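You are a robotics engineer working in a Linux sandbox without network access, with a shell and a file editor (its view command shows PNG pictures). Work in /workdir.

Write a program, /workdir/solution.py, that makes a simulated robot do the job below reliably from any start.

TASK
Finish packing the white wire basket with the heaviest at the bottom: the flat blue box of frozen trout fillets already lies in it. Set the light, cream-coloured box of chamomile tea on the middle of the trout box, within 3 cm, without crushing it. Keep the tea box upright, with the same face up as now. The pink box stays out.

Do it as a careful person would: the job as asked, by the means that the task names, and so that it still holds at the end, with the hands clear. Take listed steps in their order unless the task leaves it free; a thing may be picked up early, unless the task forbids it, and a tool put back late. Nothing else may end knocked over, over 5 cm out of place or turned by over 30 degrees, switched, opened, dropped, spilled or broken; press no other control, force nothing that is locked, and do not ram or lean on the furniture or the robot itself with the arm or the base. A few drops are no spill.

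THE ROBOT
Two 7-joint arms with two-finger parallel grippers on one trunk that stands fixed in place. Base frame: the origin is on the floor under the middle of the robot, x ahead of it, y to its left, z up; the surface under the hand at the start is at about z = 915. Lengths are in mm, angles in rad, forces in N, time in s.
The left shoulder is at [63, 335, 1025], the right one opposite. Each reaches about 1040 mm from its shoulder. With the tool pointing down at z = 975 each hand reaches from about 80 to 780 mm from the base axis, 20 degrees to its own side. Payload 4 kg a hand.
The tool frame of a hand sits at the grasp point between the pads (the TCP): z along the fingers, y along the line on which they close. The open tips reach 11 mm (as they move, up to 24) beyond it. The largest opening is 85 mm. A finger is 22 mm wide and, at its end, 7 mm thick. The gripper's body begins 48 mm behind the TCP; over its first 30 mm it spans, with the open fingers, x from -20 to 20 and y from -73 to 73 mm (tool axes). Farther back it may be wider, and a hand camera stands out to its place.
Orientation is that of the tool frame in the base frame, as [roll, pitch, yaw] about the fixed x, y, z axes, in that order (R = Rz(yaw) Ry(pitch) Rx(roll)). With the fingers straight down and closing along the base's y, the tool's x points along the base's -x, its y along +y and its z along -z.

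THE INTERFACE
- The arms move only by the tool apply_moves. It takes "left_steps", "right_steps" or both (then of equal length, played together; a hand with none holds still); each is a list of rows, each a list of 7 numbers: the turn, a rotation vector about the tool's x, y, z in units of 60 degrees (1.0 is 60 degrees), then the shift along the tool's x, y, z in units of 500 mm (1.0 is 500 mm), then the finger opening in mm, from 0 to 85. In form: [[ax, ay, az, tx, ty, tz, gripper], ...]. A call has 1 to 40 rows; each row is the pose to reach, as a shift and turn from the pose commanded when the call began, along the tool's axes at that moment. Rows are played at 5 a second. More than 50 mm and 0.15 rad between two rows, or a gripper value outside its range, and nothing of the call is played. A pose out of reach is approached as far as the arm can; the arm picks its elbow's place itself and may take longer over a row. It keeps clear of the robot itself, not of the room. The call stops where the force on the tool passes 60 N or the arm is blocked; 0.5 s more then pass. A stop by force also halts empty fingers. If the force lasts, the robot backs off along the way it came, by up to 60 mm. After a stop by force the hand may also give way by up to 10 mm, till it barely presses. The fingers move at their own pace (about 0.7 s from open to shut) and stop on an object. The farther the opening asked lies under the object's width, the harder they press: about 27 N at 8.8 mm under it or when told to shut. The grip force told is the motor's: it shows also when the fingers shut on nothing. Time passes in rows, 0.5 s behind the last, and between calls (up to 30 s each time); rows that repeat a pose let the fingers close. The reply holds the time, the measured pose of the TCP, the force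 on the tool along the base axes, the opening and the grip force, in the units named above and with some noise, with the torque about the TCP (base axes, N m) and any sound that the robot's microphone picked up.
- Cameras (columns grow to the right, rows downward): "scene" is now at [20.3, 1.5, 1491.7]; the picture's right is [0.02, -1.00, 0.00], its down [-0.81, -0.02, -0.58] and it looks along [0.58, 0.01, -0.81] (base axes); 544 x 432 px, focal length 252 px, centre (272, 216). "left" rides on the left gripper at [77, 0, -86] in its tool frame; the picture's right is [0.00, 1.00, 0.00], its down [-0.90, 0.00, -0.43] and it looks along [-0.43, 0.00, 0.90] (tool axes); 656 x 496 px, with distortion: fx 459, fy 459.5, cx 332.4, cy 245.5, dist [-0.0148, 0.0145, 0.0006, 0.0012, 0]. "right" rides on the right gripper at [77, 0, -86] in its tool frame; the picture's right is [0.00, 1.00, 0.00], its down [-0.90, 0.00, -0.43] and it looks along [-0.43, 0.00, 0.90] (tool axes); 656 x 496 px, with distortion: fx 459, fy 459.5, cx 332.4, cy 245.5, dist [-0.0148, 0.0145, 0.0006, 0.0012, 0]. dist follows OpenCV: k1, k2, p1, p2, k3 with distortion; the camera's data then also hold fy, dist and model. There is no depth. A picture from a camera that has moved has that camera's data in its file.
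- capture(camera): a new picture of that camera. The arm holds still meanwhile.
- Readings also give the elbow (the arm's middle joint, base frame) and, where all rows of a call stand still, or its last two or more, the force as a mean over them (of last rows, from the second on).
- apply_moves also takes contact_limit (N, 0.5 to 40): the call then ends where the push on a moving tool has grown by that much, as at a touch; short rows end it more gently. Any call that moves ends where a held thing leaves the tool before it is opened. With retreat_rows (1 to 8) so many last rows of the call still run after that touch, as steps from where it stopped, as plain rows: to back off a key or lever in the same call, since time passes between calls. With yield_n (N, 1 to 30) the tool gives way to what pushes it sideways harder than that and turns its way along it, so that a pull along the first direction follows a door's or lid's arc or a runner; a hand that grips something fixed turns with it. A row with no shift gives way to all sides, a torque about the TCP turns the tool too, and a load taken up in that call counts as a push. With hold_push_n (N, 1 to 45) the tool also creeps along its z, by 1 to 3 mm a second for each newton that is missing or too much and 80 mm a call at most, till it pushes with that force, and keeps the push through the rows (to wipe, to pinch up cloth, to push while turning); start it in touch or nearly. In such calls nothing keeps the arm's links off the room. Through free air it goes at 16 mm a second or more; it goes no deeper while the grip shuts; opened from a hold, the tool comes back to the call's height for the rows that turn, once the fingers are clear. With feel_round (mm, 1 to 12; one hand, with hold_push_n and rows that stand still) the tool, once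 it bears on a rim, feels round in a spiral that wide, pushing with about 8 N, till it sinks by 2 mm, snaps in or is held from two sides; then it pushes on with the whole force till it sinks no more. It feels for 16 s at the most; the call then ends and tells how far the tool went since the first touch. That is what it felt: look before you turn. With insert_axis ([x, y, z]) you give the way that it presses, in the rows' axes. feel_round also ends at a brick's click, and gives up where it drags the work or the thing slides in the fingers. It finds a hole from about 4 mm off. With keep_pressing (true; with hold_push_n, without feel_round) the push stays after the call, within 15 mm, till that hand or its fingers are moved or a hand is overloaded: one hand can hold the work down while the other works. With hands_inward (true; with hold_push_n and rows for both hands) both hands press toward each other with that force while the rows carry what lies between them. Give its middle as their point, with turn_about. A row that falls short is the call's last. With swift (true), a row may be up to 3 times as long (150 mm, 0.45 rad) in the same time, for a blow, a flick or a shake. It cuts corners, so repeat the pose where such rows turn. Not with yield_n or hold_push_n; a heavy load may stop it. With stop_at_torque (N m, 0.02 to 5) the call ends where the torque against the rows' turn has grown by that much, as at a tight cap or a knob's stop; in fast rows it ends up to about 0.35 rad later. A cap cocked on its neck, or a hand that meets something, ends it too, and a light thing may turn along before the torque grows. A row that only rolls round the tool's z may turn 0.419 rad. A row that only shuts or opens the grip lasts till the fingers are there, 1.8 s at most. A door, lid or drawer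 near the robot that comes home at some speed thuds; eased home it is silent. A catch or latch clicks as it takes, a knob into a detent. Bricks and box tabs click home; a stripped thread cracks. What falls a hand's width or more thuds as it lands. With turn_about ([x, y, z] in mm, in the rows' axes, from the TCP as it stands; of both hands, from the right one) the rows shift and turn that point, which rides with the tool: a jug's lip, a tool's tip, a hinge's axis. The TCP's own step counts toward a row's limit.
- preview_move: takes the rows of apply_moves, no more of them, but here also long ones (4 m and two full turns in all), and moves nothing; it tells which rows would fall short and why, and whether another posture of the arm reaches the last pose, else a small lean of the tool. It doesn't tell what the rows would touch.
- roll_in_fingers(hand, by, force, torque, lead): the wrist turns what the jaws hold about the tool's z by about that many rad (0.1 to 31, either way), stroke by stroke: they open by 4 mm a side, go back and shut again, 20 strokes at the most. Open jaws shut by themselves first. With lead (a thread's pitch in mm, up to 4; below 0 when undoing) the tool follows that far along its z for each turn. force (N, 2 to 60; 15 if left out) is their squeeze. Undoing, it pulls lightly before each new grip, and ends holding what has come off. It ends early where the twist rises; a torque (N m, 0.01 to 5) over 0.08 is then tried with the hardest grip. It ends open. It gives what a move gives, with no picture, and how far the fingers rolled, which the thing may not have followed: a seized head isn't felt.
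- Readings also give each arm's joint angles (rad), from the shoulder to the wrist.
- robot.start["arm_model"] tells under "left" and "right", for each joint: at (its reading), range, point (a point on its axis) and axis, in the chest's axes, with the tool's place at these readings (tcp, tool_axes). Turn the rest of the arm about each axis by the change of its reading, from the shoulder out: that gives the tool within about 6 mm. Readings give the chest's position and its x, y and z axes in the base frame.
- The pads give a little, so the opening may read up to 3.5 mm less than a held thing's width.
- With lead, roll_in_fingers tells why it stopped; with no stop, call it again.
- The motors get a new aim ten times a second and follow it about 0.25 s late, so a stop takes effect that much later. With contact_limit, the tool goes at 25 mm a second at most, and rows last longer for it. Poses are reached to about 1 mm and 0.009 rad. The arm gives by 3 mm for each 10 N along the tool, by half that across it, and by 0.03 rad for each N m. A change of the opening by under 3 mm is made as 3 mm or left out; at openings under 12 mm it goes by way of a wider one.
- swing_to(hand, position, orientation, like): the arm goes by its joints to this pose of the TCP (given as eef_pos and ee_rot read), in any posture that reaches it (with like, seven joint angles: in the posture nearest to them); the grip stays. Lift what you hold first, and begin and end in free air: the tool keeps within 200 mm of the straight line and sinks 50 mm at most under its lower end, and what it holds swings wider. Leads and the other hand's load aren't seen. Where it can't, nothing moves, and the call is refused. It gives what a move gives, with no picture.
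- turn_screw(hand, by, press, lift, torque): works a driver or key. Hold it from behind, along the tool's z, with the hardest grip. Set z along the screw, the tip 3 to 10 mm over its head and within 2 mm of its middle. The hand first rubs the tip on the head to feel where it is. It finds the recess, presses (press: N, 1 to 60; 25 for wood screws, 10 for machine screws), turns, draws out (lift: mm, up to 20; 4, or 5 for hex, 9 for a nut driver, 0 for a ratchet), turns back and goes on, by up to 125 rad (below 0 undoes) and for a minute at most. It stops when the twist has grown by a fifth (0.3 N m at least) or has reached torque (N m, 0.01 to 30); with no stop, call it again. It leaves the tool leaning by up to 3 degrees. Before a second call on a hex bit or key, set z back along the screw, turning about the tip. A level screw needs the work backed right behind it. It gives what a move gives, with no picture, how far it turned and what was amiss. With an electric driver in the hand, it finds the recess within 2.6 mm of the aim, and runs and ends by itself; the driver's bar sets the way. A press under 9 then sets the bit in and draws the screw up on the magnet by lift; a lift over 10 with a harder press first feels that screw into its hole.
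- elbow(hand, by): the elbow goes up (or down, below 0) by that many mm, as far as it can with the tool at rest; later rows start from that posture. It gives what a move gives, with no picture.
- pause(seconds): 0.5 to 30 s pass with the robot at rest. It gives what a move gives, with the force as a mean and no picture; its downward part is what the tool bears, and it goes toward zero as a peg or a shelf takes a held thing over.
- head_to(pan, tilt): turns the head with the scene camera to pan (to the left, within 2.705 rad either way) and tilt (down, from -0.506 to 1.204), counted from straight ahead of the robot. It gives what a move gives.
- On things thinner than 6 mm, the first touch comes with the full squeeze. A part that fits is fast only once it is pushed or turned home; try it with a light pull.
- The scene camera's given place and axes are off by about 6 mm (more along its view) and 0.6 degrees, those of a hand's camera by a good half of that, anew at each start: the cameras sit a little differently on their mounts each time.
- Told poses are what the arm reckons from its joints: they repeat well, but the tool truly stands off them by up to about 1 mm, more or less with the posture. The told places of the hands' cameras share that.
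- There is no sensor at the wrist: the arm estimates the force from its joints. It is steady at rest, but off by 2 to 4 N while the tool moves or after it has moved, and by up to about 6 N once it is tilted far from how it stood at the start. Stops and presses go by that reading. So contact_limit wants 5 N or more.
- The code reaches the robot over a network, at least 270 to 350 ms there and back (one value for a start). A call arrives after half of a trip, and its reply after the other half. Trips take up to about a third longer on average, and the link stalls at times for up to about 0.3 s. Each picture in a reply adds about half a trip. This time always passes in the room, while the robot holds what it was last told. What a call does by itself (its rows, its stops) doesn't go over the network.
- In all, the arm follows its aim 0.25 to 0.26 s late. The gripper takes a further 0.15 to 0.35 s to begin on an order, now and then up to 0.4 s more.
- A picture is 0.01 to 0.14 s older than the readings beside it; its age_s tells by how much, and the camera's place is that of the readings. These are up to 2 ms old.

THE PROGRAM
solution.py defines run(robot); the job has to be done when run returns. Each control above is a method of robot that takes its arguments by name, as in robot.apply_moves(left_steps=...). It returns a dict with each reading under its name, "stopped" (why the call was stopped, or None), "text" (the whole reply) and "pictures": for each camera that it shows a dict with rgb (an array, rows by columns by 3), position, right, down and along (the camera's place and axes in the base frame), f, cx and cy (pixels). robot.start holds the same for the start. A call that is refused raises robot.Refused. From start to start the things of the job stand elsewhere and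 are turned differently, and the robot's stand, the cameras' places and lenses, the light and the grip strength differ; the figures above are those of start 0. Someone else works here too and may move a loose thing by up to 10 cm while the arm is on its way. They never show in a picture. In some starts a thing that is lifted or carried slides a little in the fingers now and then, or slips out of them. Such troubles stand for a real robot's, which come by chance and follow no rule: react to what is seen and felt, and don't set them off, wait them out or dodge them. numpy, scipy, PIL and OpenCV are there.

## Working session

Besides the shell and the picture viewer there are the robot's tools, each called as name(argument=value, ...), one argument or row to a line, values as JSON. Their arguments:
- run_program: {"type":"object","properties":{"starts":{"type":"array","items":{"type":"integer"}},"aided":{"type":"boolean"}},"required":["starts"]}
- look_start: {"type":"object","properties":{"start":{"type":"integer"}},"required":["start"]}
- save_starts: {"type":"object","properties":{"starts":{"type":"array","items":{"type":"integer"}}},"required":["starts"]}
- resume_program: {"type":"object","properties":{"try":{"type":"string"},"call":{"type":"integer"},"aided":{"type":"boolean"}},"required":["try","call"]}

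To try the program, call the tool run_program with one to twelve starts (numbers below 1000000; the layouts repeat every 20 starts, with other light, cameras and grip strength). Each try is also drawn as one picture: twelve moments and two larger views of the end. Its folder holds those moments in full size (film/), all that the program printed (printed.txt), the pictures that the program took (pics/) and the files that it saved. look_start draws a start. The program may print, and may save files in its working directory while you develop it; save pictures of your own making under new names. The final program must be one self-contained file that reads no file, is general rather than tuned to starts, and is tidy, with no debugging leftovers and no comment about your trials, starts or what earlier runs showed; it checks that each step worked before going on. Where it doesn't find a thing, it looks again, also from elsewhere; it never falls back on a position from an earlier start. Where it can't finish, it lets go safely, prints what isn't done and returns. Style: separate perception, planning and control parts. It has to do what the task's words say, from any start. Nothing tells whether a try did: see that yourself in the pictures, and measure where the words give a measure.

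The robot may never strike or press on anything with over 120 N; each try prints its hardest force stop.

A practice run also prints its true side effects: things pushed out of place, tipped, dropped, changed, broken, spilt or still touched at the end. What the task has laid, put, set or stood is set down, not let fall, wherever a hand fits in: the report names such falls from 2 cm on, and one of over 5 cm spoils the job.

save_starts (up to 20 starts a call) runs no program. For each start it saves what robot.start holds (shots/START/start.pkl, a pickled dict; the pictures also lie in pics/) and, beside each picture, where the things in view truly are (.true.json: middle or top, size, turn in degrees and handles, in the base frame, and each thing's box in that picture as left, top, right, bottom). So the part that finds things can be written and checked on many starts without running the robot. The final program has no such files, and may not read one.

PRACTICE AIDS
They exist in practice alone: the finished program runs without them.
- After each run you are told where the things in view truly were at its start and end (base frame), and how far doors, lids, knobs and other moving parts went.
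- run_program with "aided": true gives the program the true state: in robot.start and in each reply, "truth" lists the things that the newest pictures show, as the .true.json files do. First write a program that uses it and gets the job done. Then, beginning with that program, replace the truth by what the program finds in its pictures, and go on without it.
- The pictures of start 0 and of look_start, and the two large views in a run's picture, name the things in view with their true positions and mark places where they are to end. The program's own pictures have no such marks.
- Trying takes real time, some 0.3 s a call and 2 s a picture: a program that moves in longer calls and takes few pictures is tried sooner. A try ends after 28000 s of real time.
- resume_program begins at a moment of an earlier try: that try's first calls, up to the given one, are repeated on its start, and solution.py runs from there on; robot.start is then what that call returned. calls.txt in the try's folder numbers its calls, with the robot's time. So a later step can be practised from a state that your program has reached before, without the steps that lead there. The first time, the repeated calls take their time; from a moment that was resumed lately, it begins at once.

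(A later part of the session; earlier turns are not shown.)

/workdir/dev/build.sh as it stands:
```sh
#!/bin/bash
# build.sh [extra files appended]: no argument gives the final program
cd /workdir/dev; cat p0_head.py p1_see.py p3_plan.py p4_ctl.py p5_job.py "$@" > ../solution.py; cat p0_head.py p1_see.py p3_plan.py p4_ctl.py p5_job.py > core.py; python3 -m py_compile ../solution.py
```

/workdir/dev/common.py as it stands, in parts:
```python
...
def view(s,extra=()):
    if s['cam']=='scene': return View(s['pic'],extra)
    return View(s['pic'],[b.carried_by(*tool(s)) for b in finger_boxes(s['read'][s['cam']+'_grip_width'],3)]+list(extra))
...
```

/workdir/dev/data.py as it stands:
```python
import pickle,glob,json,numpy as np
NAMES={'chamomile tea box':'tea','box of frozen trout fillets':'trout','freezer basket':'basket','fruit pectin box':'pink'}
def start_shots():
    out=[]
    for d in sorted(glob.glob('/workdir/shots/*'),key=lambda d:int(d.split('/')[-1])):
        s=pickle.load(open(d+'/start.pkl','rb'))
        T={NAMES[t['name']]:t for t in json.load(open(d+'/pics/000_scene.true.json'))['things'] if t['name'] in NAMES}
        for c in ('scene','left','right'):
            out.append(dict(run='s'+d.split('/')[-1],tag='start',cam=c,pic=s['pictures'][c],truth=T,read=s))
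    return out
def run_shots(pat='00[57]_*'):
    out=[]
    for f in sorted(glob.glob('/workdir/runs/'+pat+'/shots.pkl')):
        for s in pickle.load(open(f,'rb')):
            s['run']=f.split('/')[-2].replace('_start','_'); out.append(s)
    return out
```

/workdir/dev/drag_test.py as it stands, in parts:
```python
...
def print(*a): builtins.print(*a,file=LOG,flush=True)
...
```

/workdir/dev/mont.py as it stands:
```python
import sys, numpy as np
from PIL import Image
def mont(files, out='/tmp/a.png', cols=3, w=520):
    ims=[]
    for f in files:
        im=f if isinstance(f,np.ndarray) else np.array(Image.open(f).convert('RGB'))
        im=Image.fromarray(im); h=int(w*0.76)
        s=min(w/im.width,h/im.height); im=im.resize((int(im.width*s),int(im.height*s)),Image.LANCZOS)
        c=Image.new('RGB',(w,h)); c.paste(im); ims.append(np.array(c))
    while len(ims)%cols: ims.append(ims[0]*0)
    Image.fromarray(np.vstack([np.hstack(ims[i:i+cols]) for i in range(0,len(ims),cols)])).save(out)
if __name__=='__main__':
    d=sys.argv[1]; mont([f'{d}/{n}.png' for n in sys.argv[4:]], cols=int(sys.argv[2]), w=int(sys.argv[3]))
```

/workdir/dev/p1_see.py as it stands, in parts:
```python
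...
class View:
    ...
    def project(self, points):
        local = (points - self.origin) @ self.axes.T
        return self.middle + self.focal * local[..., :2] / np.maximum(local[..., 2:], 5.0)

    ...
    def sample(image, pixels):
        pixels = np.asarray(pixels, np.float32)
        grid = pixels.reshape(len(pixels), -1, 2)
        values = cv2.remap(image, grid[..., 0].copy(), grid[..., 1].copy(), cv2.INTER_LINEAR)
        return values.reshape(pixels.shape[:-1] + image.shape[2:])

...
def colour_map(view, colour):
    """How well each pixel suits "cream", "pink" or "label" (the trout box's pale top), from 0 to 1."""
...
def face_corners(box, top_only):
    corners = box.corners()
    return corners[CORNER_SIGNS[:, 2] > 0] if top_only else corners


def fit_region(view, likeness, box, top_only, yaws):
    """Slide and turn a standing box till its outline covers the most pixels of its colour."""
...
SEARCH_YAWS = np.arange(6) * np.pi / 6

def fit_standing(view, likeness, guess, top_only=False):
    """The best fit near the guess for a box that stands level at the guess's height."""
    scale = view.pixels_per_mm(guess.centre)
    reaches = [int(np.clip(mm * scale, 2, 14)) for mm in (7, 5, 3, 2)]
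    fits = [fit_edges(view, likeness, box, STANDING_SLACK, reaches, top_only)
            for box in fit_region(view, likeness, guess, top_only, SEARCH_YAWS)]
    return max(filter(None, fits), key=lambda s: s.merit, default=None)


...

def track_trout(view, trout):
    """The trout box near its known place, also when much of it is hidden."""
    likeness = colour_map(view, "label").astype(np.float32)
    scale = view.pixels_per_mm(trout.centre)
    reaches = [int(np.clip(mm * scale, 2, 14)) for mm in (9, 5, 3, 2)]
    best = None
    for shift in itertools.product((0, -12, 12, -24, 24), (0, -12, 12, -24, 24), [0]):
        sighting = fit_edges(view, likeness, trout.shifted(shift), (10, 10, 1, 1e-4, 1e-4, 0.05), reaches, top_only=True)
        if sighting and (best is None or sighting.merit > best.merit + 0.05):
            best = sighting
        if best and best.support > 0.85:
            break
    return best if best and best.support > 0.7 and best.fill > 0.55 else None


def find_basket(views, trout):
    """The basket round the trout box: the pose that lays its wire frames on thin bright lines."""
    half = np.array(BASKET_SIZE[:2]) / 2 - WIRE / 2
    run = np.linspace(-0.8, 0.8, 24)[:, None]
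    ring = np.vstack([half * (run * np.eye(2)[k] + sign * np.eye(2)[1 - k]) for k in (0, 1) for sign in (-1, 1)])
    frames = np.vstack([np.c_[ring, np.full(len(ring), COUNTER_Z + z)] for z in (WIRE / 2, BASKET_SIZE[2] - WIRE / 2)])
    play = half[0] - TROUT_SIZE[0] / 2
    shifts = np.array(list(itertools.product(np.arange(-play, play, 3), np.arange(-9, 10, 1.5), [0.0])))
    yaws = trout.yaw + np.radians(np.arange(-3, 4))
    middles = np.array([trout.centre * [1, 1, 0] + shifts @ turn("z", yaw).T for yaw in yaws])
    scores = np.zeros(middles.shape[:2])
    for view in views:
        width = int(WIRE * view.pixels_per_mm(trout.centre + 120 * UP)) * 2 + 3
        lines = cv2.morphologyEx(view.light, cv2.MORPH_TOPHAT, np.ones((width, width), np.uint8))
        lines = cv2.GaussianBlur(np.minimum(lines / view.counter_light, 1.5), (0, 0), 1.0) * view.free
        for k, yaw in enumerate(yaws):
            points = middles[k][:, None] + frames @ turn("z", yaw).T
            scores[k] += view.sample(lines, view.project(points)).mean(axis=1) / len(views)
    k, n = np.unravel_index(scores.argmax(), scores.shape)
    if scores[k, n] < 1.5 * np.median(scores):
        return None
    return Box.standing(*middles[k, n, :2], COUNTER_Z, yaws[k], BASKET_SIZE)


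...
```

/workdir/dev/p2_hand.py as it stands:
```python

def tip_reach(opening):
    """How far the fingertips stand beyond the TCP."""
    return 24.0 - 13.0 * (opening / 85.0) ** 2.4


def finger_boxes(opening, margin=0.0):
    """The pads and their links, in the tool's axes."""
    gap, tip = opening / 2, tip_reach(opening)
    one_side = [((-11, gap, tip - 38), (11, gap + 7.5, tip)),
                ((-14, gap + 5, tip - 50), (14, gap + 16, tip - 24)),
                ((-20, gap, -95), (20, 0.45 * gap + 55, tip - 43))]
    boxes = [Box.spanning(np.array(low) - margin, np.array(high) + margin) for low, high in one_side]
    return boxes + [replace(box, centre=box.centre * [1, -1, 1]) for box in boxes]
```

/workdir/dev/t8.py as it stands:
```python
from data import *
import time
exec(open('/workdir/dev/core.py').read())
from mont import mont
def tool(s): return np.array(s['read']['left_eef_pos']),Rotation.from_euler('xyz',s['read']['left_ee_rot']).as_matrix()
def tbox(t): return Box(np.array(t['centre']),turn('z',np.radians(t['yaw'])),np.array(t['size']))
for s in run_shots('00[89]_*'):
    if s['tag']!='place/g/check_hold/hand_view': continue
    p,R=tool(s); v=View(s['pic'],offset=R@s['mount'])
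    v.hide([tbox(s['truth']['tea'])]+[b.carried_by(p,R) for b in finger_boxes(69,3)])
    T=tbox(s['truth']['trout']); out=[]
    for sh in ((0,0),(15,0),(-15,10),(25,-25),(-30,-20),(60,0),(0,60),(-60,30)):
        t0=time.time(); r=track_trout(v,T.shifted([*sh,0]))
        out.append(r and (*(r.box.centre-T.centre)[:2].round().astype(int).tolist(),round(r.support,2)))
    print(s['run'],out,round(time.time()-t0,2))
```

```bash
cd /workdir/dev; cat > t9.py <<'E'
from common import *
ims=[]
for s in run_shots('009_start2'):
    if 'place' in s['tag'] or s['tag'].startswith('pick/g/'): ims.append(s['pic']['rgb'])
mont(ims[:3],cols=3,w=500)
E
python3 t9.py
```

```text
(no output)
```

View /tmp/a.png

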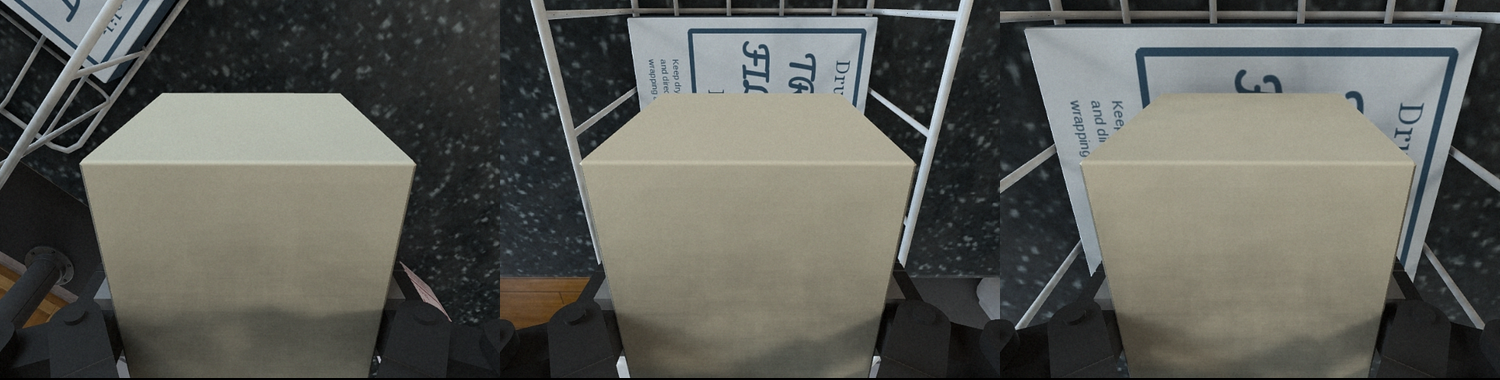

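```bash
cd /workdir/dev; python3 - <<'E'
s=open('p1_see.py').read()
a=s.index("def track_trout"); b=s.index("def find_basket")
s=s[:a]+'''def track_trout(view, trout):
    """The trout box near its known place, also when much of it is hidden."""
    sighting = fit_standing(view, colour_map(view, "label").astype(np.float32), trout, True, [trout.yaw])
    return sighting if sighting and sighting.support > 0.85 and sighting.fill > 0.55 else None


'''+s[b:]
s=s.replace("def fit_standing(view, likeness, guess, top_only=False):","def fit_standing(view, likeness, guess, top_only=False, yaws=SEARCH_YAWS):").replace("fit_region(view, likeness, guess, top_only, SEARCH_YAWS)","fit_region(view, likeness, guess, top_only, yaws)")
open('p1_see.py','w').write(s)
E
./build.sh hooks.py; python3 t8.py
```

```text
008_0 [(0, -1, 1.0), (0, -1, 1.0), (0, -1, 1.0), None, (0, -1, 1.0), None, (0, -1, 1.0), (0, -1, 1.0)] 0.01
009_2 [(1, -1, 1.0), (1, -1, 1.0), (1, -1, 1.0), (22, -1, 0.91), (1, -1, 1.0), (48, -1, 0.94), (1, -1, 1.0), (1, -1, 1.0)] 0.01
009_26 [(2, 0, 1.0), (2, 0, 1.0), (2, 0, 1.0), (25, 1, 0.91), (2, 0, 1.0), (49, 1, 0.88), (2, 0, 1.0), None] 0.02
009_28 [(0, 0, 1.0), (0, 0, 1.0), (0, 0, 1.0), (0, 0, 1.0), (0, 0, 1.0), (0, 0, 1.0), (0, 0, 1.0), None] 0.0
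009_31 [(1, 0, 1.0), (1, 0, 1.0), (1, 0, 1.0), (1, 0, 1.0), (1, 0, 1.0), (72, 0, 0.88), (1, 0, 1.0), (1, 0, 1.0)] 0.02
009_36 [(1, 0, 1.0), (1, 0, 1.0), (1, 0, 1.0), (1, 0, 1.0), (1, 0, 1.0), None, (1, 0, 1.0), (1, 0, 1.0)] 0.01
009_37 [(-1, -1, 1.0), (-1, -1, 1.0), (-1, -1, 1.0), (-1, -1, 1.0), (-1, -1, 1.0), (35, -1, 0.88), (-1, -1, 1.0), (-1, -1, 1.0)] 0.01
009_37 [(-1, -1, 1.0), (-1, -1, 1.0), (-1, -1, 1.0), (32, -1, 0.88), (-1, -1, 1.0), (33, -1, 1.0), (-1, -1, 1.0), (-1, -1, 1.0)] 0.02
```

```bash
cd /workdir/dev; python3 - <<'E'
s=open('p1_see.py').read()
a=s.index("def track_trout"); b=s.index("def find_basket")
s=s[:a]+'''def track_trout(view, trout):
    """The trout box near its known place, also when all but one of its corners are hidden."""
    sighting = fit_standing(view, colour_map(view, "label").astype(np.float32), trout, True, [trout.yaw])
    if not sighting or sighting.support < 0.85 or sighting.fill < 0.55:
        return None
    return sighting if view.sample(view.free, view.project(face_corners(sighting.box, True))).any() else None


'''+s[b:]
open('p1_see.py','w').write(s)
E
./build.sh hooks.py; python3 t8.py | cut -c1-150
cat > summ.py <<'E'
import sys,glob,re
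for f in sorted(glob.glob('/workdir/runs/%s_*/log.txt'%sys.argv[1])):
    L=open(f).read().split('\n'); ev=[]
    n=lambda p:sum(p in l for l in L)
    st=[l for l in L if re.match(r'\d',l) and re.search(r'w [\d.]+ [\d.-]+ \S',l.split('|')[0].rstrip()) and 'set_down [' not in l]
    g=[float(re.search(r'w [\d.]+ ([\d.-]+)',l).group(1)) for l in L if re.match(r'\d',l) and ' w 6' in l]
    h=[eval(re.search(r'\[.*?\]',l).group(0))[2] for l in L if '> check_hold (True' in l]
    print(f.split('/')[-2],'layouts',n('> measure_layout'),'finds',n('> find_tea'),'grips',n('pick/grip ['),'lost',n('check_hold (False'),'drag',n('slide_free/come_down/travel'),'back',n('put_back/let_go ['),'moved',n('trout_has_moved (True'),'grip',g and (min(g),max(g)),'sunk',h and max(h),'miss',n('tea_in None'),'reach',n('reach'))
    for l in st[:4]: print('      ',l[:210])
E
```

```text
008_0 [(0, -1, 1.0), (0, -1, 1.0), (0, -1, 1.0), None, (0, -1, 1.0), None, (0, -1, 1.0), (0, -1, 1.0)] 0.01
009_2 [(1, -1, 1.0), (1, -1, 1.0), (1, -1, 1.0), None, (1, -1, 1.0), None, (1, -1, 1.0), (1, -1, 1.0)] 0.01
009_26 [(2, 0, 1.0), (2, 0, 1.0), (2, 0, 1.0), None, (2, 0, 1.0), None, (2, 0, 1.0), None] 0.02
009_28 [(0, 0, 1.0), (0, 0, 1.0), (0, 0, 1.0), (0, 0, 1.0), (0, 0, 1.0), (0, 0, 1.0), (0, 0, 1.0), None] 0.0
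009_31 [(1, 0, 1.0), (1, 0, 1.0), (1, 0, 1.0), (1, 0, 1.0), (1, 0, 1.0), None, (1, 0, 1.0), (1, 0, 1.0)] 0.02
009_36 [(1, 0, 1.0), (1, 0, 1.0), (1, 0, 1.0), (1, 0, 1.0), (1, 0, 1.0), None, (1, 0, 1.0), (1, 0, 1.0)] 0.01
009_37 [(-1, -1, 1.0), (-1, -1, 1.0), (-1, -1, 1.0), (-1, -1, 1.0), (-1, -1, 1.0), None, (-1, -1, 1.0), (-1, -1, 1.0)] 0.01
009_37 [(-1, -1, 1.0), (-1, -1, 1.0), (-1, -1, 1.0), None, (-1, -1, 1.0), None, (-1, -1, 1.0), (-1, -1, 1.0)] 0.02
```

run_program(
  starts=[40,41,42,43,44,45,46,47,48,49,50,51],
)

```text
start 40: the program ran to its end; ended at 93 s after 46 calls; force stops 0; side effects: none; picture: runs/010_start40/film.png
truly, at the start (base frame, mm): chamomile tea box middle [285.0, -95.0, 950.0], turned -85.0 degrees; box of frozen trout fillets middle [410.0, 150.0, 941.0], turned 180.0 degrees; freezer basket middle [409.0, 150.0, 1000.0], turned 90.0 degrees; fruit pectin box middle [350.0, -320.0, 980.0], turned 90.0 degrees; baking cabinet left drawer middle [404.0, -122.0, 775.0], slid to 0.0 (shut 0.0, open 424.0); citrus press lever middle [787.0, 280.0, 1075.0], turned to -0.0 degrees (shut 0.0, open 112.0); jar cabinet right drawer middle [404.0, 292.0, 775.0], slid to 0.0 (shut 0.0, open 424.0); walnut middle [720.0, -127.0, 936.0], turned 162.0 degrees; steel mixing bowl middle [650.0, 520.0, 977.0], turned -90.0 degrees; tortilla press lever middle [777.0, 70.0, 952.0], turned to -0.0 degrees (shut 0.0, open 112.0); tortilla press middle [760.0, 70.0, 944.0], turned -90.0 degrees
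truly, at the end (base frame, mm): chamomile tea box middle [411.0, 151.0, 996.0], turned 0.0 degrees; box of frozen trout fillets middle [410.0, 150.0, 941.0], turned 180.0 degrees; freezer basket middle [409.0, 150.0, 1000.0], turned 90.0 degrees; fruit pectin box middle [350.0, -320.0, 980.0], turned 90.0 degrees; jar cabinet right drawer middle [404.0, 292.0, 775.0], slid to 0.0 (shut 0.0, open 424.0)
truly, parts that move: baking cabinet left drawer slides from 0 (shut) to 424 (open) mm: 0 at the start, 0 to 0 on the way, 0 at the end; citrus press lever turns from 0 (shut) to 112 (open) degrees: -0 at the start, -0 to -0 on the way, -0 at the end; jar cabinet right drawer slides from 0 (shut) to 424 (open) mm: 0 at the start, 0 to 0 on the way, 0 at the end; tortilla press lever turns from 0 (shut) to 112 (open) degrees: -0 at the start, -0 to -0 on the way, -0 at the end; baking cabinet right drawer slides from 0 (shut) to 424 (open) mm: 0 at the start, 0 to 0 on the way, 0 at the end
Done: the tea box stands on the middle of the trout box.

start 41: the program ran to its end; ended at 76 s after 37 calls; force stops 0; side effects: none; picture: runs/010_start41/film.png
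truly, at the start (base frame, mm): chamomile tea box middle [253.0, -102.0, 950.0], turned 41.0 degrees; box of frozen trout fillets middle [410.0, 150.0, 941.0], turned 180.0 degrees; freezer basket middle [409.0, 150.0, 1000.0], turned 90.0 degrees; fruit pectin box middle [350.0, -320.0, 980.0], turned 90.0 degrees; jar cabinet right drawer middle [404.0, 292.0, 775.0], slid to 0.0 (shut 0.0, open 424.0); citrus press lever middle [787.0, 280.0, 1075.0], turned to -0.0 degrees (shut 0.0, open 112.0); steel mixing bowl middle [650.0, 520.0, 977.0], turned -90.0 degrees; baking cabinet left drawer middle [404.0, -122.0, 775.0], slid to 0.0 (shut 0.0, open 424.0); tortilla press lever middle [777.0, 70.0, 952.0], turned to -0.0 degrees (shut 0.0, open 112.0); tortilla press middle [760.0, 70.0, 944.0], turned -90.0 degrees; citrus press middle [780.0, 280.0, 1001.0], turned -90.0 degrees
truly, at the end (base frame, mm): chamomile tea box middle [412.0, 151.0, 996.0], turned 0.0 degrees; box of frozen trout fillets middle [410.0, 150.0, 941.0], turned 180.0 degrees; freezer basket middle [409.0, 150.0, 1000.0], turned 90.0 degrees; fruit pectin box middle [350.0, -320.0, 980.0], turned 90.0 degrees; jar cabinet right drawer middle [404.0, 292.0, 775.0], slid to 0.0 (shut 0.0, open 424.0)
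truly, parts that move: jar cabinet right drawer slides from 0 (shut) to 424 (open) mm: 0 at the start, 0 to 0 on the way, 0 at the end; citrus press lever turns from 0 (shut) to 112 (open) degrees: -0 at the start, -0 to -0 on the way, -0 at the end; baking cabinet left drawer slides from 0 (shut) to 424 (open) mm: 0 at the start, 0 to 0 on the way, 0 at the end; tortilla press lever turns from 0 (shut) to 112 (open) degrees: -0 at the start, -0 to -0 on the way, -0 at the end
Done: the tea box stands on the middle of the trout box.

start 42: the program ran to its end; ended at 81 s after 39 calls; force stops 0; side effects: none; picture: runs/010_start42/film.png
truly, at the start (base frame, mm): chamomile tea box middle [409.0, -183.0, 950.0], turned -138.0 degrees; box of frozen trout fillets middle [460.0, 150.0, 941.0], turned -180.0 degrees; fruit pectin box middle [400.0, -320.0, 980.0], turned 90.0 degrees; freezer basket middle [458.0, 151.0, 1000.0], turned 90.0 degrees; baking cabinet left drawer middle [454.0, -122.0, 775.0], slid to 0.0 (shut 0.0, open 424.0); jar cabinet right drawer middle [454.0, 292.0, 775.0], slid to 0.0 (shut 0.0, open 424.0); walnut middle [770.0, -127.0, 936.0], turned 162.0 degrees; walnut middle [785.0, -174.0, 936.0], turned -126.0 degrees; citrus press lever middle [837.0, 280.0, 1075.0], turned to -0.0 degrees (shut 0.0, open 112.0); nut dish middle [810.0, -140.0, 930.0], turned 90.0 degrees; walnut middle [810.0, -98.0, 936.0], turned 90.0 degrees
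truly, at the end (base frame, mm): chamomile tea box middle [461.0, 152.0, 996.0], turned 179.0 degrees; box of frozen trout fillets middle [460.0, 150.0, 941.0], turned -180.0 degrees; freezer basket middle [458.0, 151.0, 1000.0], turned 90.0 degrees; fruit pectin box middle [400.0, -320.0, 980.0], turned 90.0 degrees
truly, parts that move: baking cabinet left drawer slides from 0 (shut) to 424 (open) mm: 0 at the start, 0 to 0 on the way, 0 at the end; jar cabinet right drawer slides from 0 (shut) to 424 (open) mm: 0 at the start, 0 to 0 on the way, 0 at the end; citrus press lever turns from 0 (shut) to 112 (open) degrees: -0 at the start, -0 to -0 on the way, -0 at the end; tortilla press lever turns from 0 (shut) to 112 (open) degrees: -0 at the start, -0 to -0 on the way, -0 at the end; baking cabinet right drawer slides from 0 (shut) to 424 (open) mm: 0 at the start, 0 to 0 on the way, 0 at the end
Done: the tea box stands on the middle of the trout box.

start 43: the program ran to its end; ended at 77 s after 38 calls; force stops 0; side effects: none; picture: runs/010_start43/film.png
truly, at the start (base frame, mm): chamomile tea box middle [238.0, -146.0, 950.0], turned -148.0 degrees; box of frozen trout fillets middle [410.0, 100.0, 941.0], turned -180.0 degrees; freezer basket middle [409.0, 101.0, 1000.0], turned 90.0 degrees; fruit pectin box middle [350.0, -370.0, 980.0], turned 90.0 degrees; citrus press lever middle [787.0, 230.0, 1075.0], turned to -0.0 degrees (shut 0.0, open 112.0); jar cabinet right drawer middle [404.0, 242.0, 775.0], slid to 0.0 (shut 0.0, open 424.0); baking cabinet left drawer middle [404.0, -172.0, 775.0], slid to 0.0 (shut 0.0, open 424.0); walnut middle [720.0, -177.0, 936.0], turned 162.0 degrees; walnut middle [735.0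, -224.0, 936.0], turned -126.0 degrees; steel mixing bowl middle [650.0, 470.0, 977.0], turned -90.0 degrees; tortilla press lever middle [777.0, 20.0, 952.0], turned to -0.0 degrees (shut 0.0, open 112.0); walnut middle [760.0, -148.0, 936.0], turned 90.0 degrees; nut dish middle [760.0, -190.0, 930.0], turned 90.0 degrees; tortilla press middle [760.0, 20.0, 944.0], turned -90.0 degrees; citrus press middle [780.0, 230.0, 1001.0], turned -90.0 degrees; walnut middle [785.0, -224.0, 936.0], turned -54.0 degrees
truly, at the end (base frame, mm): chamomile tea box middle [411.0, 100.0, 996.0], turned -180.0 degrees; box of frozen trout fillets middle [410.0, 100.0, 941.0], turned -180.0 degrees; freezer basket middle [409.0, 101.0, 1000.0], turned 90.0 degrees; fruit pectin box middle [350.0, -370.0, 980.0], turned 90.0 degrees; jar cabinet right drawer middle [404.0, 242.0, 775.0], slid to 0.0 (shut 0.0, open 424.0)
truly, parts that move: citrus press lever turns from 0 (shut) to 112 (open) degrees: -0 at the start, -0 to -0 on the way, -0 at the end; jar cabinet right drawer slides from 0 (shut) to 424 (open) mm: 0 at the start, 0 to 0 on the way, 0 at the end; baking cabinet left drawer slides from 0 (shut) to 424 (open) mm: 0 at the start, 0 to 0 on the way, 0 at the end; tortilla press lever turns from 0 (shut) to 112 (open) degrees: -0 at the start, -0 to -0 on the way, -0 at the end
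Done: the tea box stands on the middle of the trout box.

start 44: the program ran to its end; ended at 84 s after 57 calls; force stops 0; side effects: none; picture: runs/010_start44/film.png
truly, at the start (base frame, mm): chamomile tea box middle [326.0, -133.0, 950.0], turned -71.0 degrees; box of frozen trout fillets middle [410.0, 100.0, 941.0], turned 180.0 degrees; fruit pectin box middle [350.0, -370.0, 980.0], turned 90.0 degrees; freezer basket middle [409.0, 100.0, 1000.0], turned 90.0 degrees; baking cabinet left drawer middle [404.0, -172.0, 775.0], slid to 0.0 (shut 0.0, open 424.0); walnut middle [720.0, -177.0, 936.0], turned 162.0 degrees; walnut middle [735.0, -224.0, 936.0], turned -126.0 degrees; walnut middle [760.0, -148.0, 936.0], turned 90.0 degrees; nut dish middle [760.0, -190.0, 930.0], turned 90.0 degrees; jar cabinet right drawer middle [404.0, 242.0, 775.0], slid to 0.0 (shut 0.0, open 424.0)
truly, at the end (base frame, mm): chamomile tea box middle [326.0, -133.0, 950.0], turned -71.0 degrees; box of frozen trout fillets middle [410.0, 100.0, 941.0], turned 180.0 degrees; freezer basket middle [409.0, 100.0, 1000.0], turned 90.0 degrees; fruit pectin box middle [350.0, -370.0, 980.0], turned 90.0 degrees; walnut middle [720.0, -177.0, 936.0], turned 162.0 degrees; baking cabinet left drawer middle [404.0, -172.0, 775.0], slid to 0.0 (shut 0.0, open 424.0); tortilla press lever middle [777.0, 20.0, 952.0], turned to -0.0 degrees (shut 0.0, open 112.0); walnut middle [735.0, -224.0, 936.0], turned -126.0 degrees; tortilla press middle [760.0, 20.0, 944.0], turned -90.0 degrees; nut dish middle [760.0, -190.0, 930.0], turned 90.0 degrees; walnut middle [785.0, -224.0, 936.0], turned -54.0 degrees
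truly, parts that move: baking cabinet left drawer slides from 0 (shut) to 424 (open) mm: 0 at the start, 0 to 0 on the way, 0 at the end; jar cabinet right drawer slides from 0 (shut) to 424 (open) mm: 0 at the start, 0 to 0 on the way, 0 at the end; citrus press lever turns from 0 (shut) to 112 (open) degrees: -0 at the start, -0 to -0 on the way, -0 at the end; tortilla press lever turns from 0 (shut) to 112 (open) degrees: -0 at the start, -0 to -0 on the way, -0 at the end; whipper crank turns from 0 (shut) to 360 (open) degrees: -0 at the start, -0 to -0 on the way, -0 at the end
Not done: the tea box does not stand on the middle of the trout box, as the tea box was not found standing on the counter or on the trout box.

start 45: the program ran to its end; ended at 99 s after 47 calls; force stops 0; side effects: none; picture: runs/010_start45/film.png
truly, at the start (base frame, mm): chamomile tea box middle [307.0, -81.0, 950.0], turned 82.0 degrees; box of frozen trout fillets middle [460.0, 200.0, 941.0], turned 180.0 degrees; fruit pectin box middle [400.0, -270.0, 980.0], turned 90.0 degrees; freezer basket middle [459.0, 200.0, 1000.0], turned 90.0 degrees; baking cabinet left drawer middle [454.0, -72.0, 775.0], slid to 0.0 (shut 0.0, open 424.0); walnut middle [770.0, -77.0, 936.0], turned 162.0 degrees; walnut middle [810.0, -48.0, 936.0], turned 90.0 degrees; nut dish middle [810.0, -90.0, 930.0], turned 90.0 degrees; jar cabinet right drawer middle [454.0, 342.0, 775.0], slid to 0.0 (shut 0.0, open 424.0)
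truly, at the end (base frame, mm): chamomile tea box middle [463.0, 200.0, 996.0], turned -180.0 degrees; box of frozen trout fillets middle [460.0, 200.0, 941.0], turned 180.0 degrees; freezer basket middle [459.0, 200.0, 1000.0], turned 90.0 degrees; fruit pectin box middle [400.0, -270.0, 980.0], turned 90.0 degrees
truly, parts that move: baking cabinet left drawer slides from 0 (shut) to 424 (open) mm: 0 at the start, 0 to 0 on the way, 0 at the end; jar cabinet right drawer slides from 0 (shut) to 424 (open) mm: 0 at the start, 0 to 0 on the way, 0 at the end; citrus press lever turns from 0 (shut) to 112 (open) degrees: -0 at the start, -0 to -0 on the way, -0 at the end; tortilla press lever turns from 0 (shut) to 112 (open) degrees: -0 at the start, -0 to -0 on the way, -0 at the end
Done: the tea box stands on the middle of the trout box.

start 46: the program ran to its end; ended at 80 s after 39 calls; force stops 0; side effects: none; picture: runs/010_start46/film.png
truly, at the start (base frame, mm): chamomile tea box middle [432.0, -177.0, 950.0], turned 27.0 degrees; box of frozen trout fillets middle [460.0, 100.0, 941.0], turned -180.0 degrees; fruit pectin box middle [400.0, -370.0, 980.0], turned 90.0 degrees; freezer basket middle [459.0, 101.0, 1000.0], turned 90.0 degrees; baking cabinet left drawer middle [454.0, -172.0, 775.0], slid to 0.0 (shut 0.0, open 424.0); jar cabinet right drawer middle [454.0, 242.0, 775.0], slid to 0.0 (shut 0.0, open 424.0); walnut middle [770.0, -177.0, 936.0], turned 162.0 degrees; walnut middle [785.0, -224.0, 936.0], turned -126.0 degrees
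truly, at the end (base frame, mm): chamomile tea box middle [460.0, 100.0, 996.0], turned 0.0 degrees; box of frozen trout fillets middle [460.0, 100.0, 941.0], turned -180.0 degrees; freezer basket middle [459.0, 101.0, 1000.0], turned 90.0 degrees; fruit pectin box middle [400.0, -370.0, 980.0], turned 90.0 degrees
truly, parts that move: baking cabinet left drawer slides from 0 (shut) to 424 (open) mm: 0 at the start, 0 to 0 on the way, 0 at the end; jar cabinet right drawer slides from 0 (shut) to 424 (open) mm: 0 at the start, 0 to 0 on the way, 0 at the end; citrus press lever turns from 0 (shut) to 112 (open) degrees: -0 at the start, -0 to -0 on the way, -0 at the end; tortilla press lever turns from 0 (shut) to 112 (open) degrees: -0 at the start, -0 to -0 on the way, -0 at the end; baking cabinet right drawer slides from 0 (shut) to 424 (open) mm: 0 at the start, 0 to 0 on the way, 0 at the end
Done: the tea box stands on the middle of the trout box.

start 47: the program ran to its end; ended at 231 s after 113 calls; force stops 0; side effects: none; picture: runs/010_start47/film.png
truly, at the start (base frame, mm): chamomile tea box middle [298.0, -85.0, 950.0], turned 27.0 degrees; box of frozen trout fillets middle [410.0, 200.0, 941.0], turned -180.0 degrees; fruit pectin box middle [350.0, -270.0, 980.0], turned 90.0 degrees; freezer basket middle [408.0, 201.0, 1000.0], turned 90.0 degrees; walnut middle [720.0, -77.0, 936.0], turned 162.0 degrees; walnut middle [735.0, -124.0, 936.0], turned -126.0 degrees; baking cabinet left drawer middle [404.0, -72.0, 775.0], slid to 0.0 (shut 0.0, open 424.0); nut dish middle [760.0, -90.0, 930.0], turned 90.0 degrees; walnut middle [760.0, -48.0, 936.0], turned 90.0 degrees; walnut middle [785.0, -124.0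, 936.0], turned -54.0 degrees; lever nutcracker lever middle [797.0, -250.0, 979.0], turned to -0.0 degrees (shut 0.0, open 112.0); walnut middle [800.0, -77.0, 936.0], turned 18.0 degrees; lever nutcracker middle [800.0, -250.0, 952.0], turned -90.0 degrees
truly, at the end (base frame, mm): chamomile tea box middle [411.0, 202.0, 996.0], turned 0.0 degrees; box of frozen trout fillets middle [410.0, 200.0, 941.0], turned -180.0 degrees; freezer basket middle [408.0, 201.0, 1000.0], turned 90.0 degrees; fruit pectin box middle [350.0, -270.0, 980.0], turned 90.0 degrees
truly, parts that move: baking cabinet left drawer slides from 0 (shut) to 424 (open) mm: 0 at the start, 0 to 0 on the way, 0 at the end; lever nutcracker lever turns from 0 (shut) to 112 (open) degrees: -0 at the start, -0 to -0 on the way, -0 at the end; jar cabinet right drawer slides from 0 (shut) to 424 (open) mm: 0 at the start, 0 to 0 on the way, 0 at the end; citrus press lever turns from 0 (shut) to 112 (open) degrees: -0 at the start, -0 to -0 on the way, -0 at the end; tortilla press lever turns from 0 (shut) to 112 (open) degrees: -0 at the start, -0 to -0 on the way, -0 at the end
Done: the tea box stands on the middle of the trout box.

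start 48: the program ran to its end; ended at 187 s after 88 calls; force stops 0; side effects: none; picture: runs/010_start48/film.png
truly, at the start (base frame, mm): chamomile tea box middle [344.0, -134.0, 950.0], turned 5.0 degrees; box of frozen trout fillets middle [410.0, 200.0, 941.0], turned 180.0 degrees; freezer basket middle [409.0, 200.0, 1000.0], turned 90.0 degrees; fruit pectin box middle [350.0, -270.0, 980.0], turned 90.0 degrees; walnut middle [720.0, -77.0, 936.0], turned 162.0 degrees; walnut middle [735.0, -124.0, 936.0], turned -126.0 degrees; baking cabinet left drawer middle [404.0, -72.0, 775.0], slid to 0.0 (shut 0.0, open 424.0); walnut middle [760.0, -48.0, 936.0], turned 90.0 degrees; nut dish middle [760.0, -90.0, 930.0], turned 90.0 degrees; walnut middle [800.0, -77.0, 936.0], turned 18.0 degrees; jar cabinet right drawer middle [404.0, 342.0, 775.0], slid to 0.0 (shut 0.0, open 424.0); lever nutcracker lever middle [797.0, -250.0, 979.0], turned to -0.0 degrees (shut 0.0, open 112.0); citrus press lever middle [787.0, 330.0, 1075.0], turned to -0.0 degrees (shut 0.0, open 112.0); tortilla press lever middle [777.0, 120.0, 952.0], turned to -0.0 degrees (shut 0.0, open 112.0); tortilla press middle [760.0, 120.0, 944.0], turned -90.0 degrees; lever nutcracker middle [800.0, -250.0, 952.0], turned -90.0 degrees
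truly, at the end (base frame, mm): chamomile tea box middle [412.0, 200.0, 996.0], turned 0.0 degrees; box of frozen trout fillets middle [410.0, 200.0, 941.0], turned 180.0 degrees; freezer basket middle [409.0, 200.0, 1000.0], turned 90.0 degrees; fruit pectin box middle [350.0, -270.0, 980.0], turned 90.0 degrees
truly, parts that move: baking cabinet left drawer slides from 0 (shut) to 424 (open) mm: 0 at the start, 0 to 0 on the way, 0 at the end; jar cabinet right drawer slides from 0 (shut) to 424 (open) mm: 0 at the start, 0 to 0 on the way, 0 at the end; lever nutcracker lever turns from 0 (shut) to 112 (open) degrees: -0 at the start, -0 to -0 on the way, -0 at the end; citrus press lever turns from 0 (shut) to 112 (open) degrees: -0 at the start, -0 to -0 on the way, -0 at the end; tortilla press lever turns from 0 (shut) to 112 (open) degrees: -0 at the start, -0 to -0 on the way, -0 at the end; baking cabinet right drawer slides from 0 (shut) to 424 (open) mm: 0 at the start, 0 to 0 on the way, 0 at the end
Done: the tea box stands on the middle of the trout box.

start 49: the program ran to its end; ended at 124 s after 66 calls; force stops 0; side effects: none; picture: runs/010_start49/film.png
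truly, at the start (base frame, mm): chamomile tea box middle [339.0, -98.0, 950.0], turned -138.0 degrees; box of frozen trout fillets middle [410.0, 150.0, 941.0], turned 180.0 degrees; freezer basket middle [409.0, 150.0, 1000.0], turned 90.0 degrees; fruit pectin box middle [350.0, -320.0, 980.0], turned 90.0 degrees; walnut middle [720.0, -127.0, 936.0], turned 162.0 degrees; baking cabinet left drawer middle [404.0, -122.0, 775.0], slid to 0.0 (shut 0.0, open 424.0); walnut middle [735.0, -174.0, 936.0], turned -126.0 degrees; walnut middle [760.0, -98.0, 936.0], turned 90.0 degrees; nut dish middle [760.0, -140.0, 930.0], turned 90.0 degrees; citrus press lever middle [787.0, 280.0, 1075.0], turned to -0.0 degrees (shut 0.0, open 112.0); jar cabinet right drawer middle [404.0, 292.0, 775.0], slid to 0.0 (shut 0.0, open 424.0); tortilla press lever middle [777.0, 70.0, 952.0], turned to -0.0 degrees (shut 0.0, open 112.0); tortilla press middle [760.0, 70.0, 944.0], turned -90.0 degrees; lever nutcracker lever middle [797.0, -300.0, 979.0], turned to -0.0 degrees (shut 0.0, open 112.0); steel mixing bowl middle [650.0, 520.0, 977.0], turned -90.0 degrees
truly, at the end (base frame, mm): chamomile tea box middle [411.0, 151.0, 996.0], turned -180.0 degrees; box of frozen trout fillets middle [410.0, 150.0, 941.0], turned 180.0 degrees; freezer basket middle [409.0, 150.0, 1000.0], turned 90.0 degrees; fruit pectin box middle [350.0, -320.0, 980.0], turned 90.0 degrees; jar cabinet right drawer middle [404.0, 292.0, 775.0], slid to 0.0 (shut 0.0, open 424.0)
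truly, parts that move: baking cabinet left drawer slides from 0 (shut) to 424 (open) mm: 0 at the start, 0 to 0 on the way, 0 at the end; citrus press lever turns from 0 (shut) to 112 (open) degrees: -0 at the start, -0 to -0 on the way, -0 at the end; jar cabinet right drawer slides from 0 (shut) to 424 (open) mm: 0 at the start, 0 to 0 on the way, 0 at the end; tortilla press lever turns from 0 (shut) to 112 (open) degrees: -0 at the start, -0 to -0 on the way, -0 at the end; lever nutcracker lever turns from 0 (shut) to 112 (open) degrees: -0 at the start, -0 to -0 on the way, -0 at the end
Done: the tea box stands on the middle of the trout box.

start 50: the program ran to its end; ended at 78 s after 39 calls; force stops 0; side effects: none; picture: runs/010_start50/film.png
truly, at the start (base frame, mm): chamomile tea box middle [355.0, -147.0, 950.0], turned -99.0 degrees; box of frozen trout fillets middle [460.0, 100.0, 941.0], turned -180.0 degrees; freezer basket middle [459.0, 101.0, 1000.0], turned 90.0 degrees; fruit pectin box middle [400.0, -370.0, 980.0], turned 90.0 degrees; jar cabinet right drawer middle [454.0, 242.0, 775.0], slid to 0.0 (shut 0.0, open 424.0); baking cabinet left drawer middle [454.0, -172.0, 775.0], slid to 0.0 (shut 0.0, open 424.0); citrus press lever middle [837.0, 230.0, 1075.0], turned to -0.0 degrees (shut 0.0, open 112.0); walnut middle [770.0, -177.0, 936.0], turned 162.0 degrees; steel mixing bowl middle [700.0, 470.0, 977.0], turned -90.0 degrees; walnut middle [785.0, -224.0, 936.0], turned -126.0 degrees
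truly, at the end (base frame, mm): chamomile tea box middle [462.0, 101.0, 996.0], turned -180.0 degrees; box of frozen trout fillets middle [460.0, 100.0, 941.0], turned -180.0 degrees; freezer basket middle [459.0, 101.0, 1000.0], turned 90.0 degrees; fruit pectin box middle [400.0, -370.0, 980.0], turned 90.0 degrees
truly, parts that move: jar cabinet right drawer slides from 0 (shut) to 424 (open) mm: 0 at the start, 0 to 0 on the way, 0 at the end; baking cabinet left drawer slides from 0 (shut) to 424 (open) mm: 0 at the start, 0 to 0 on the way, 0 at the end; citrus press lever turns from 0 (shut) to 112 (open) degrees: -0 at the start, -0 to -0 on the way, -0 at the end; tortilla press lever turns from 0 (shut) to 112 (open) degrees: -0 at the start, -0 to -0 on the way, -0 at the end
Done: the tea box stands on the middle of the trout box.

start 51: the program ran to its end; ended at 161 s after 98 calls; force stops 0; side effects: tea chamomile tipped; freezer basket was pushed out of place; picture: runs/010_start51/film.png
truly, at the start (base frame, mm): chamomile tea box middle [369.0, 15.0, 950.0], turned 165.0 degrees; box of frozen trout fillets middle [410.0, 200.0, 941.0], turned -180.0 degrees; freezer basket middle [408.0, 201.0, 1000.0], turned 90.0 degrees; fruit pectin box middle [350.0, -270.0, 980.0], turned 90.0 degrees; jar cabinet right drawer middle [404.0, 342.0, 775.0], slid to 0.0 (shut 0.0, open 424.0); baking cabinet left drawer middle [404.0, -72.0, 775.0], slid to 0.0 (shut 0.0, open 424.0); walnut middle [720.0, -77.0, 936.0], turned 162.0 degrees
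truly, at the end (base frame, mm): chamomile tea box middle [358.0, 7.0, 991.0], turned 50.0 degrees; box of frozen trout fillets middle [408.0, 131.0, 941.0], turned -130.0 degrees; freezer basket middle [406.0, 130.0, 1000.0], turned 140.0 degrees; fruit pectin box middle [350.0, -270.0, 980.0], turned 90.0 degrees; walnut middle [720.0, -77.0, 936.0], turned 162.0 degrees; baking cabinet left drawer middle [404.0, -72.0, 775.0], slid to 0.0 (shut 0.0, open 424.0); walnut middle [735.0, -124.0, 936.0], turned -126.0 degrees; walnut middle [760.0, -48.0, 936.0], turned 90.0 degrees; tortilla press lever middle [777.0, 120.0, 952.0], turned to -0.0 degrees (shut 0.0, open 112.0); nut dish middle [760.0, -90.0, 930.0], turned 90.0 degrees; tortilla press middle [760.0, 120.0, 944.0], turned -90.0 degrees
truly, parts that move: jar cabinet right drawer slides from 0 (shut) to 424 (open) mm: 0 at the start, 0 to 0 on the way, 0 at the end; baking cabinet left drawer slides from 0 (shut) to 424 (open) mm: 0 at the start, 0 to 0 on the way, 0 at the end; citrus press lever turns from 0 (shut) to 112 (open) degrees: -0 at the start, -0 to -0 on the way, -0 at the end; tortilla press lever turns from 0 (shut) to 112 (open) degrees: -0 at the start, -0 to -0 on the way, -0 at the end
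Not done: the tea box does not stand on the middle of the trout box, as the tea box has fallen over.
```

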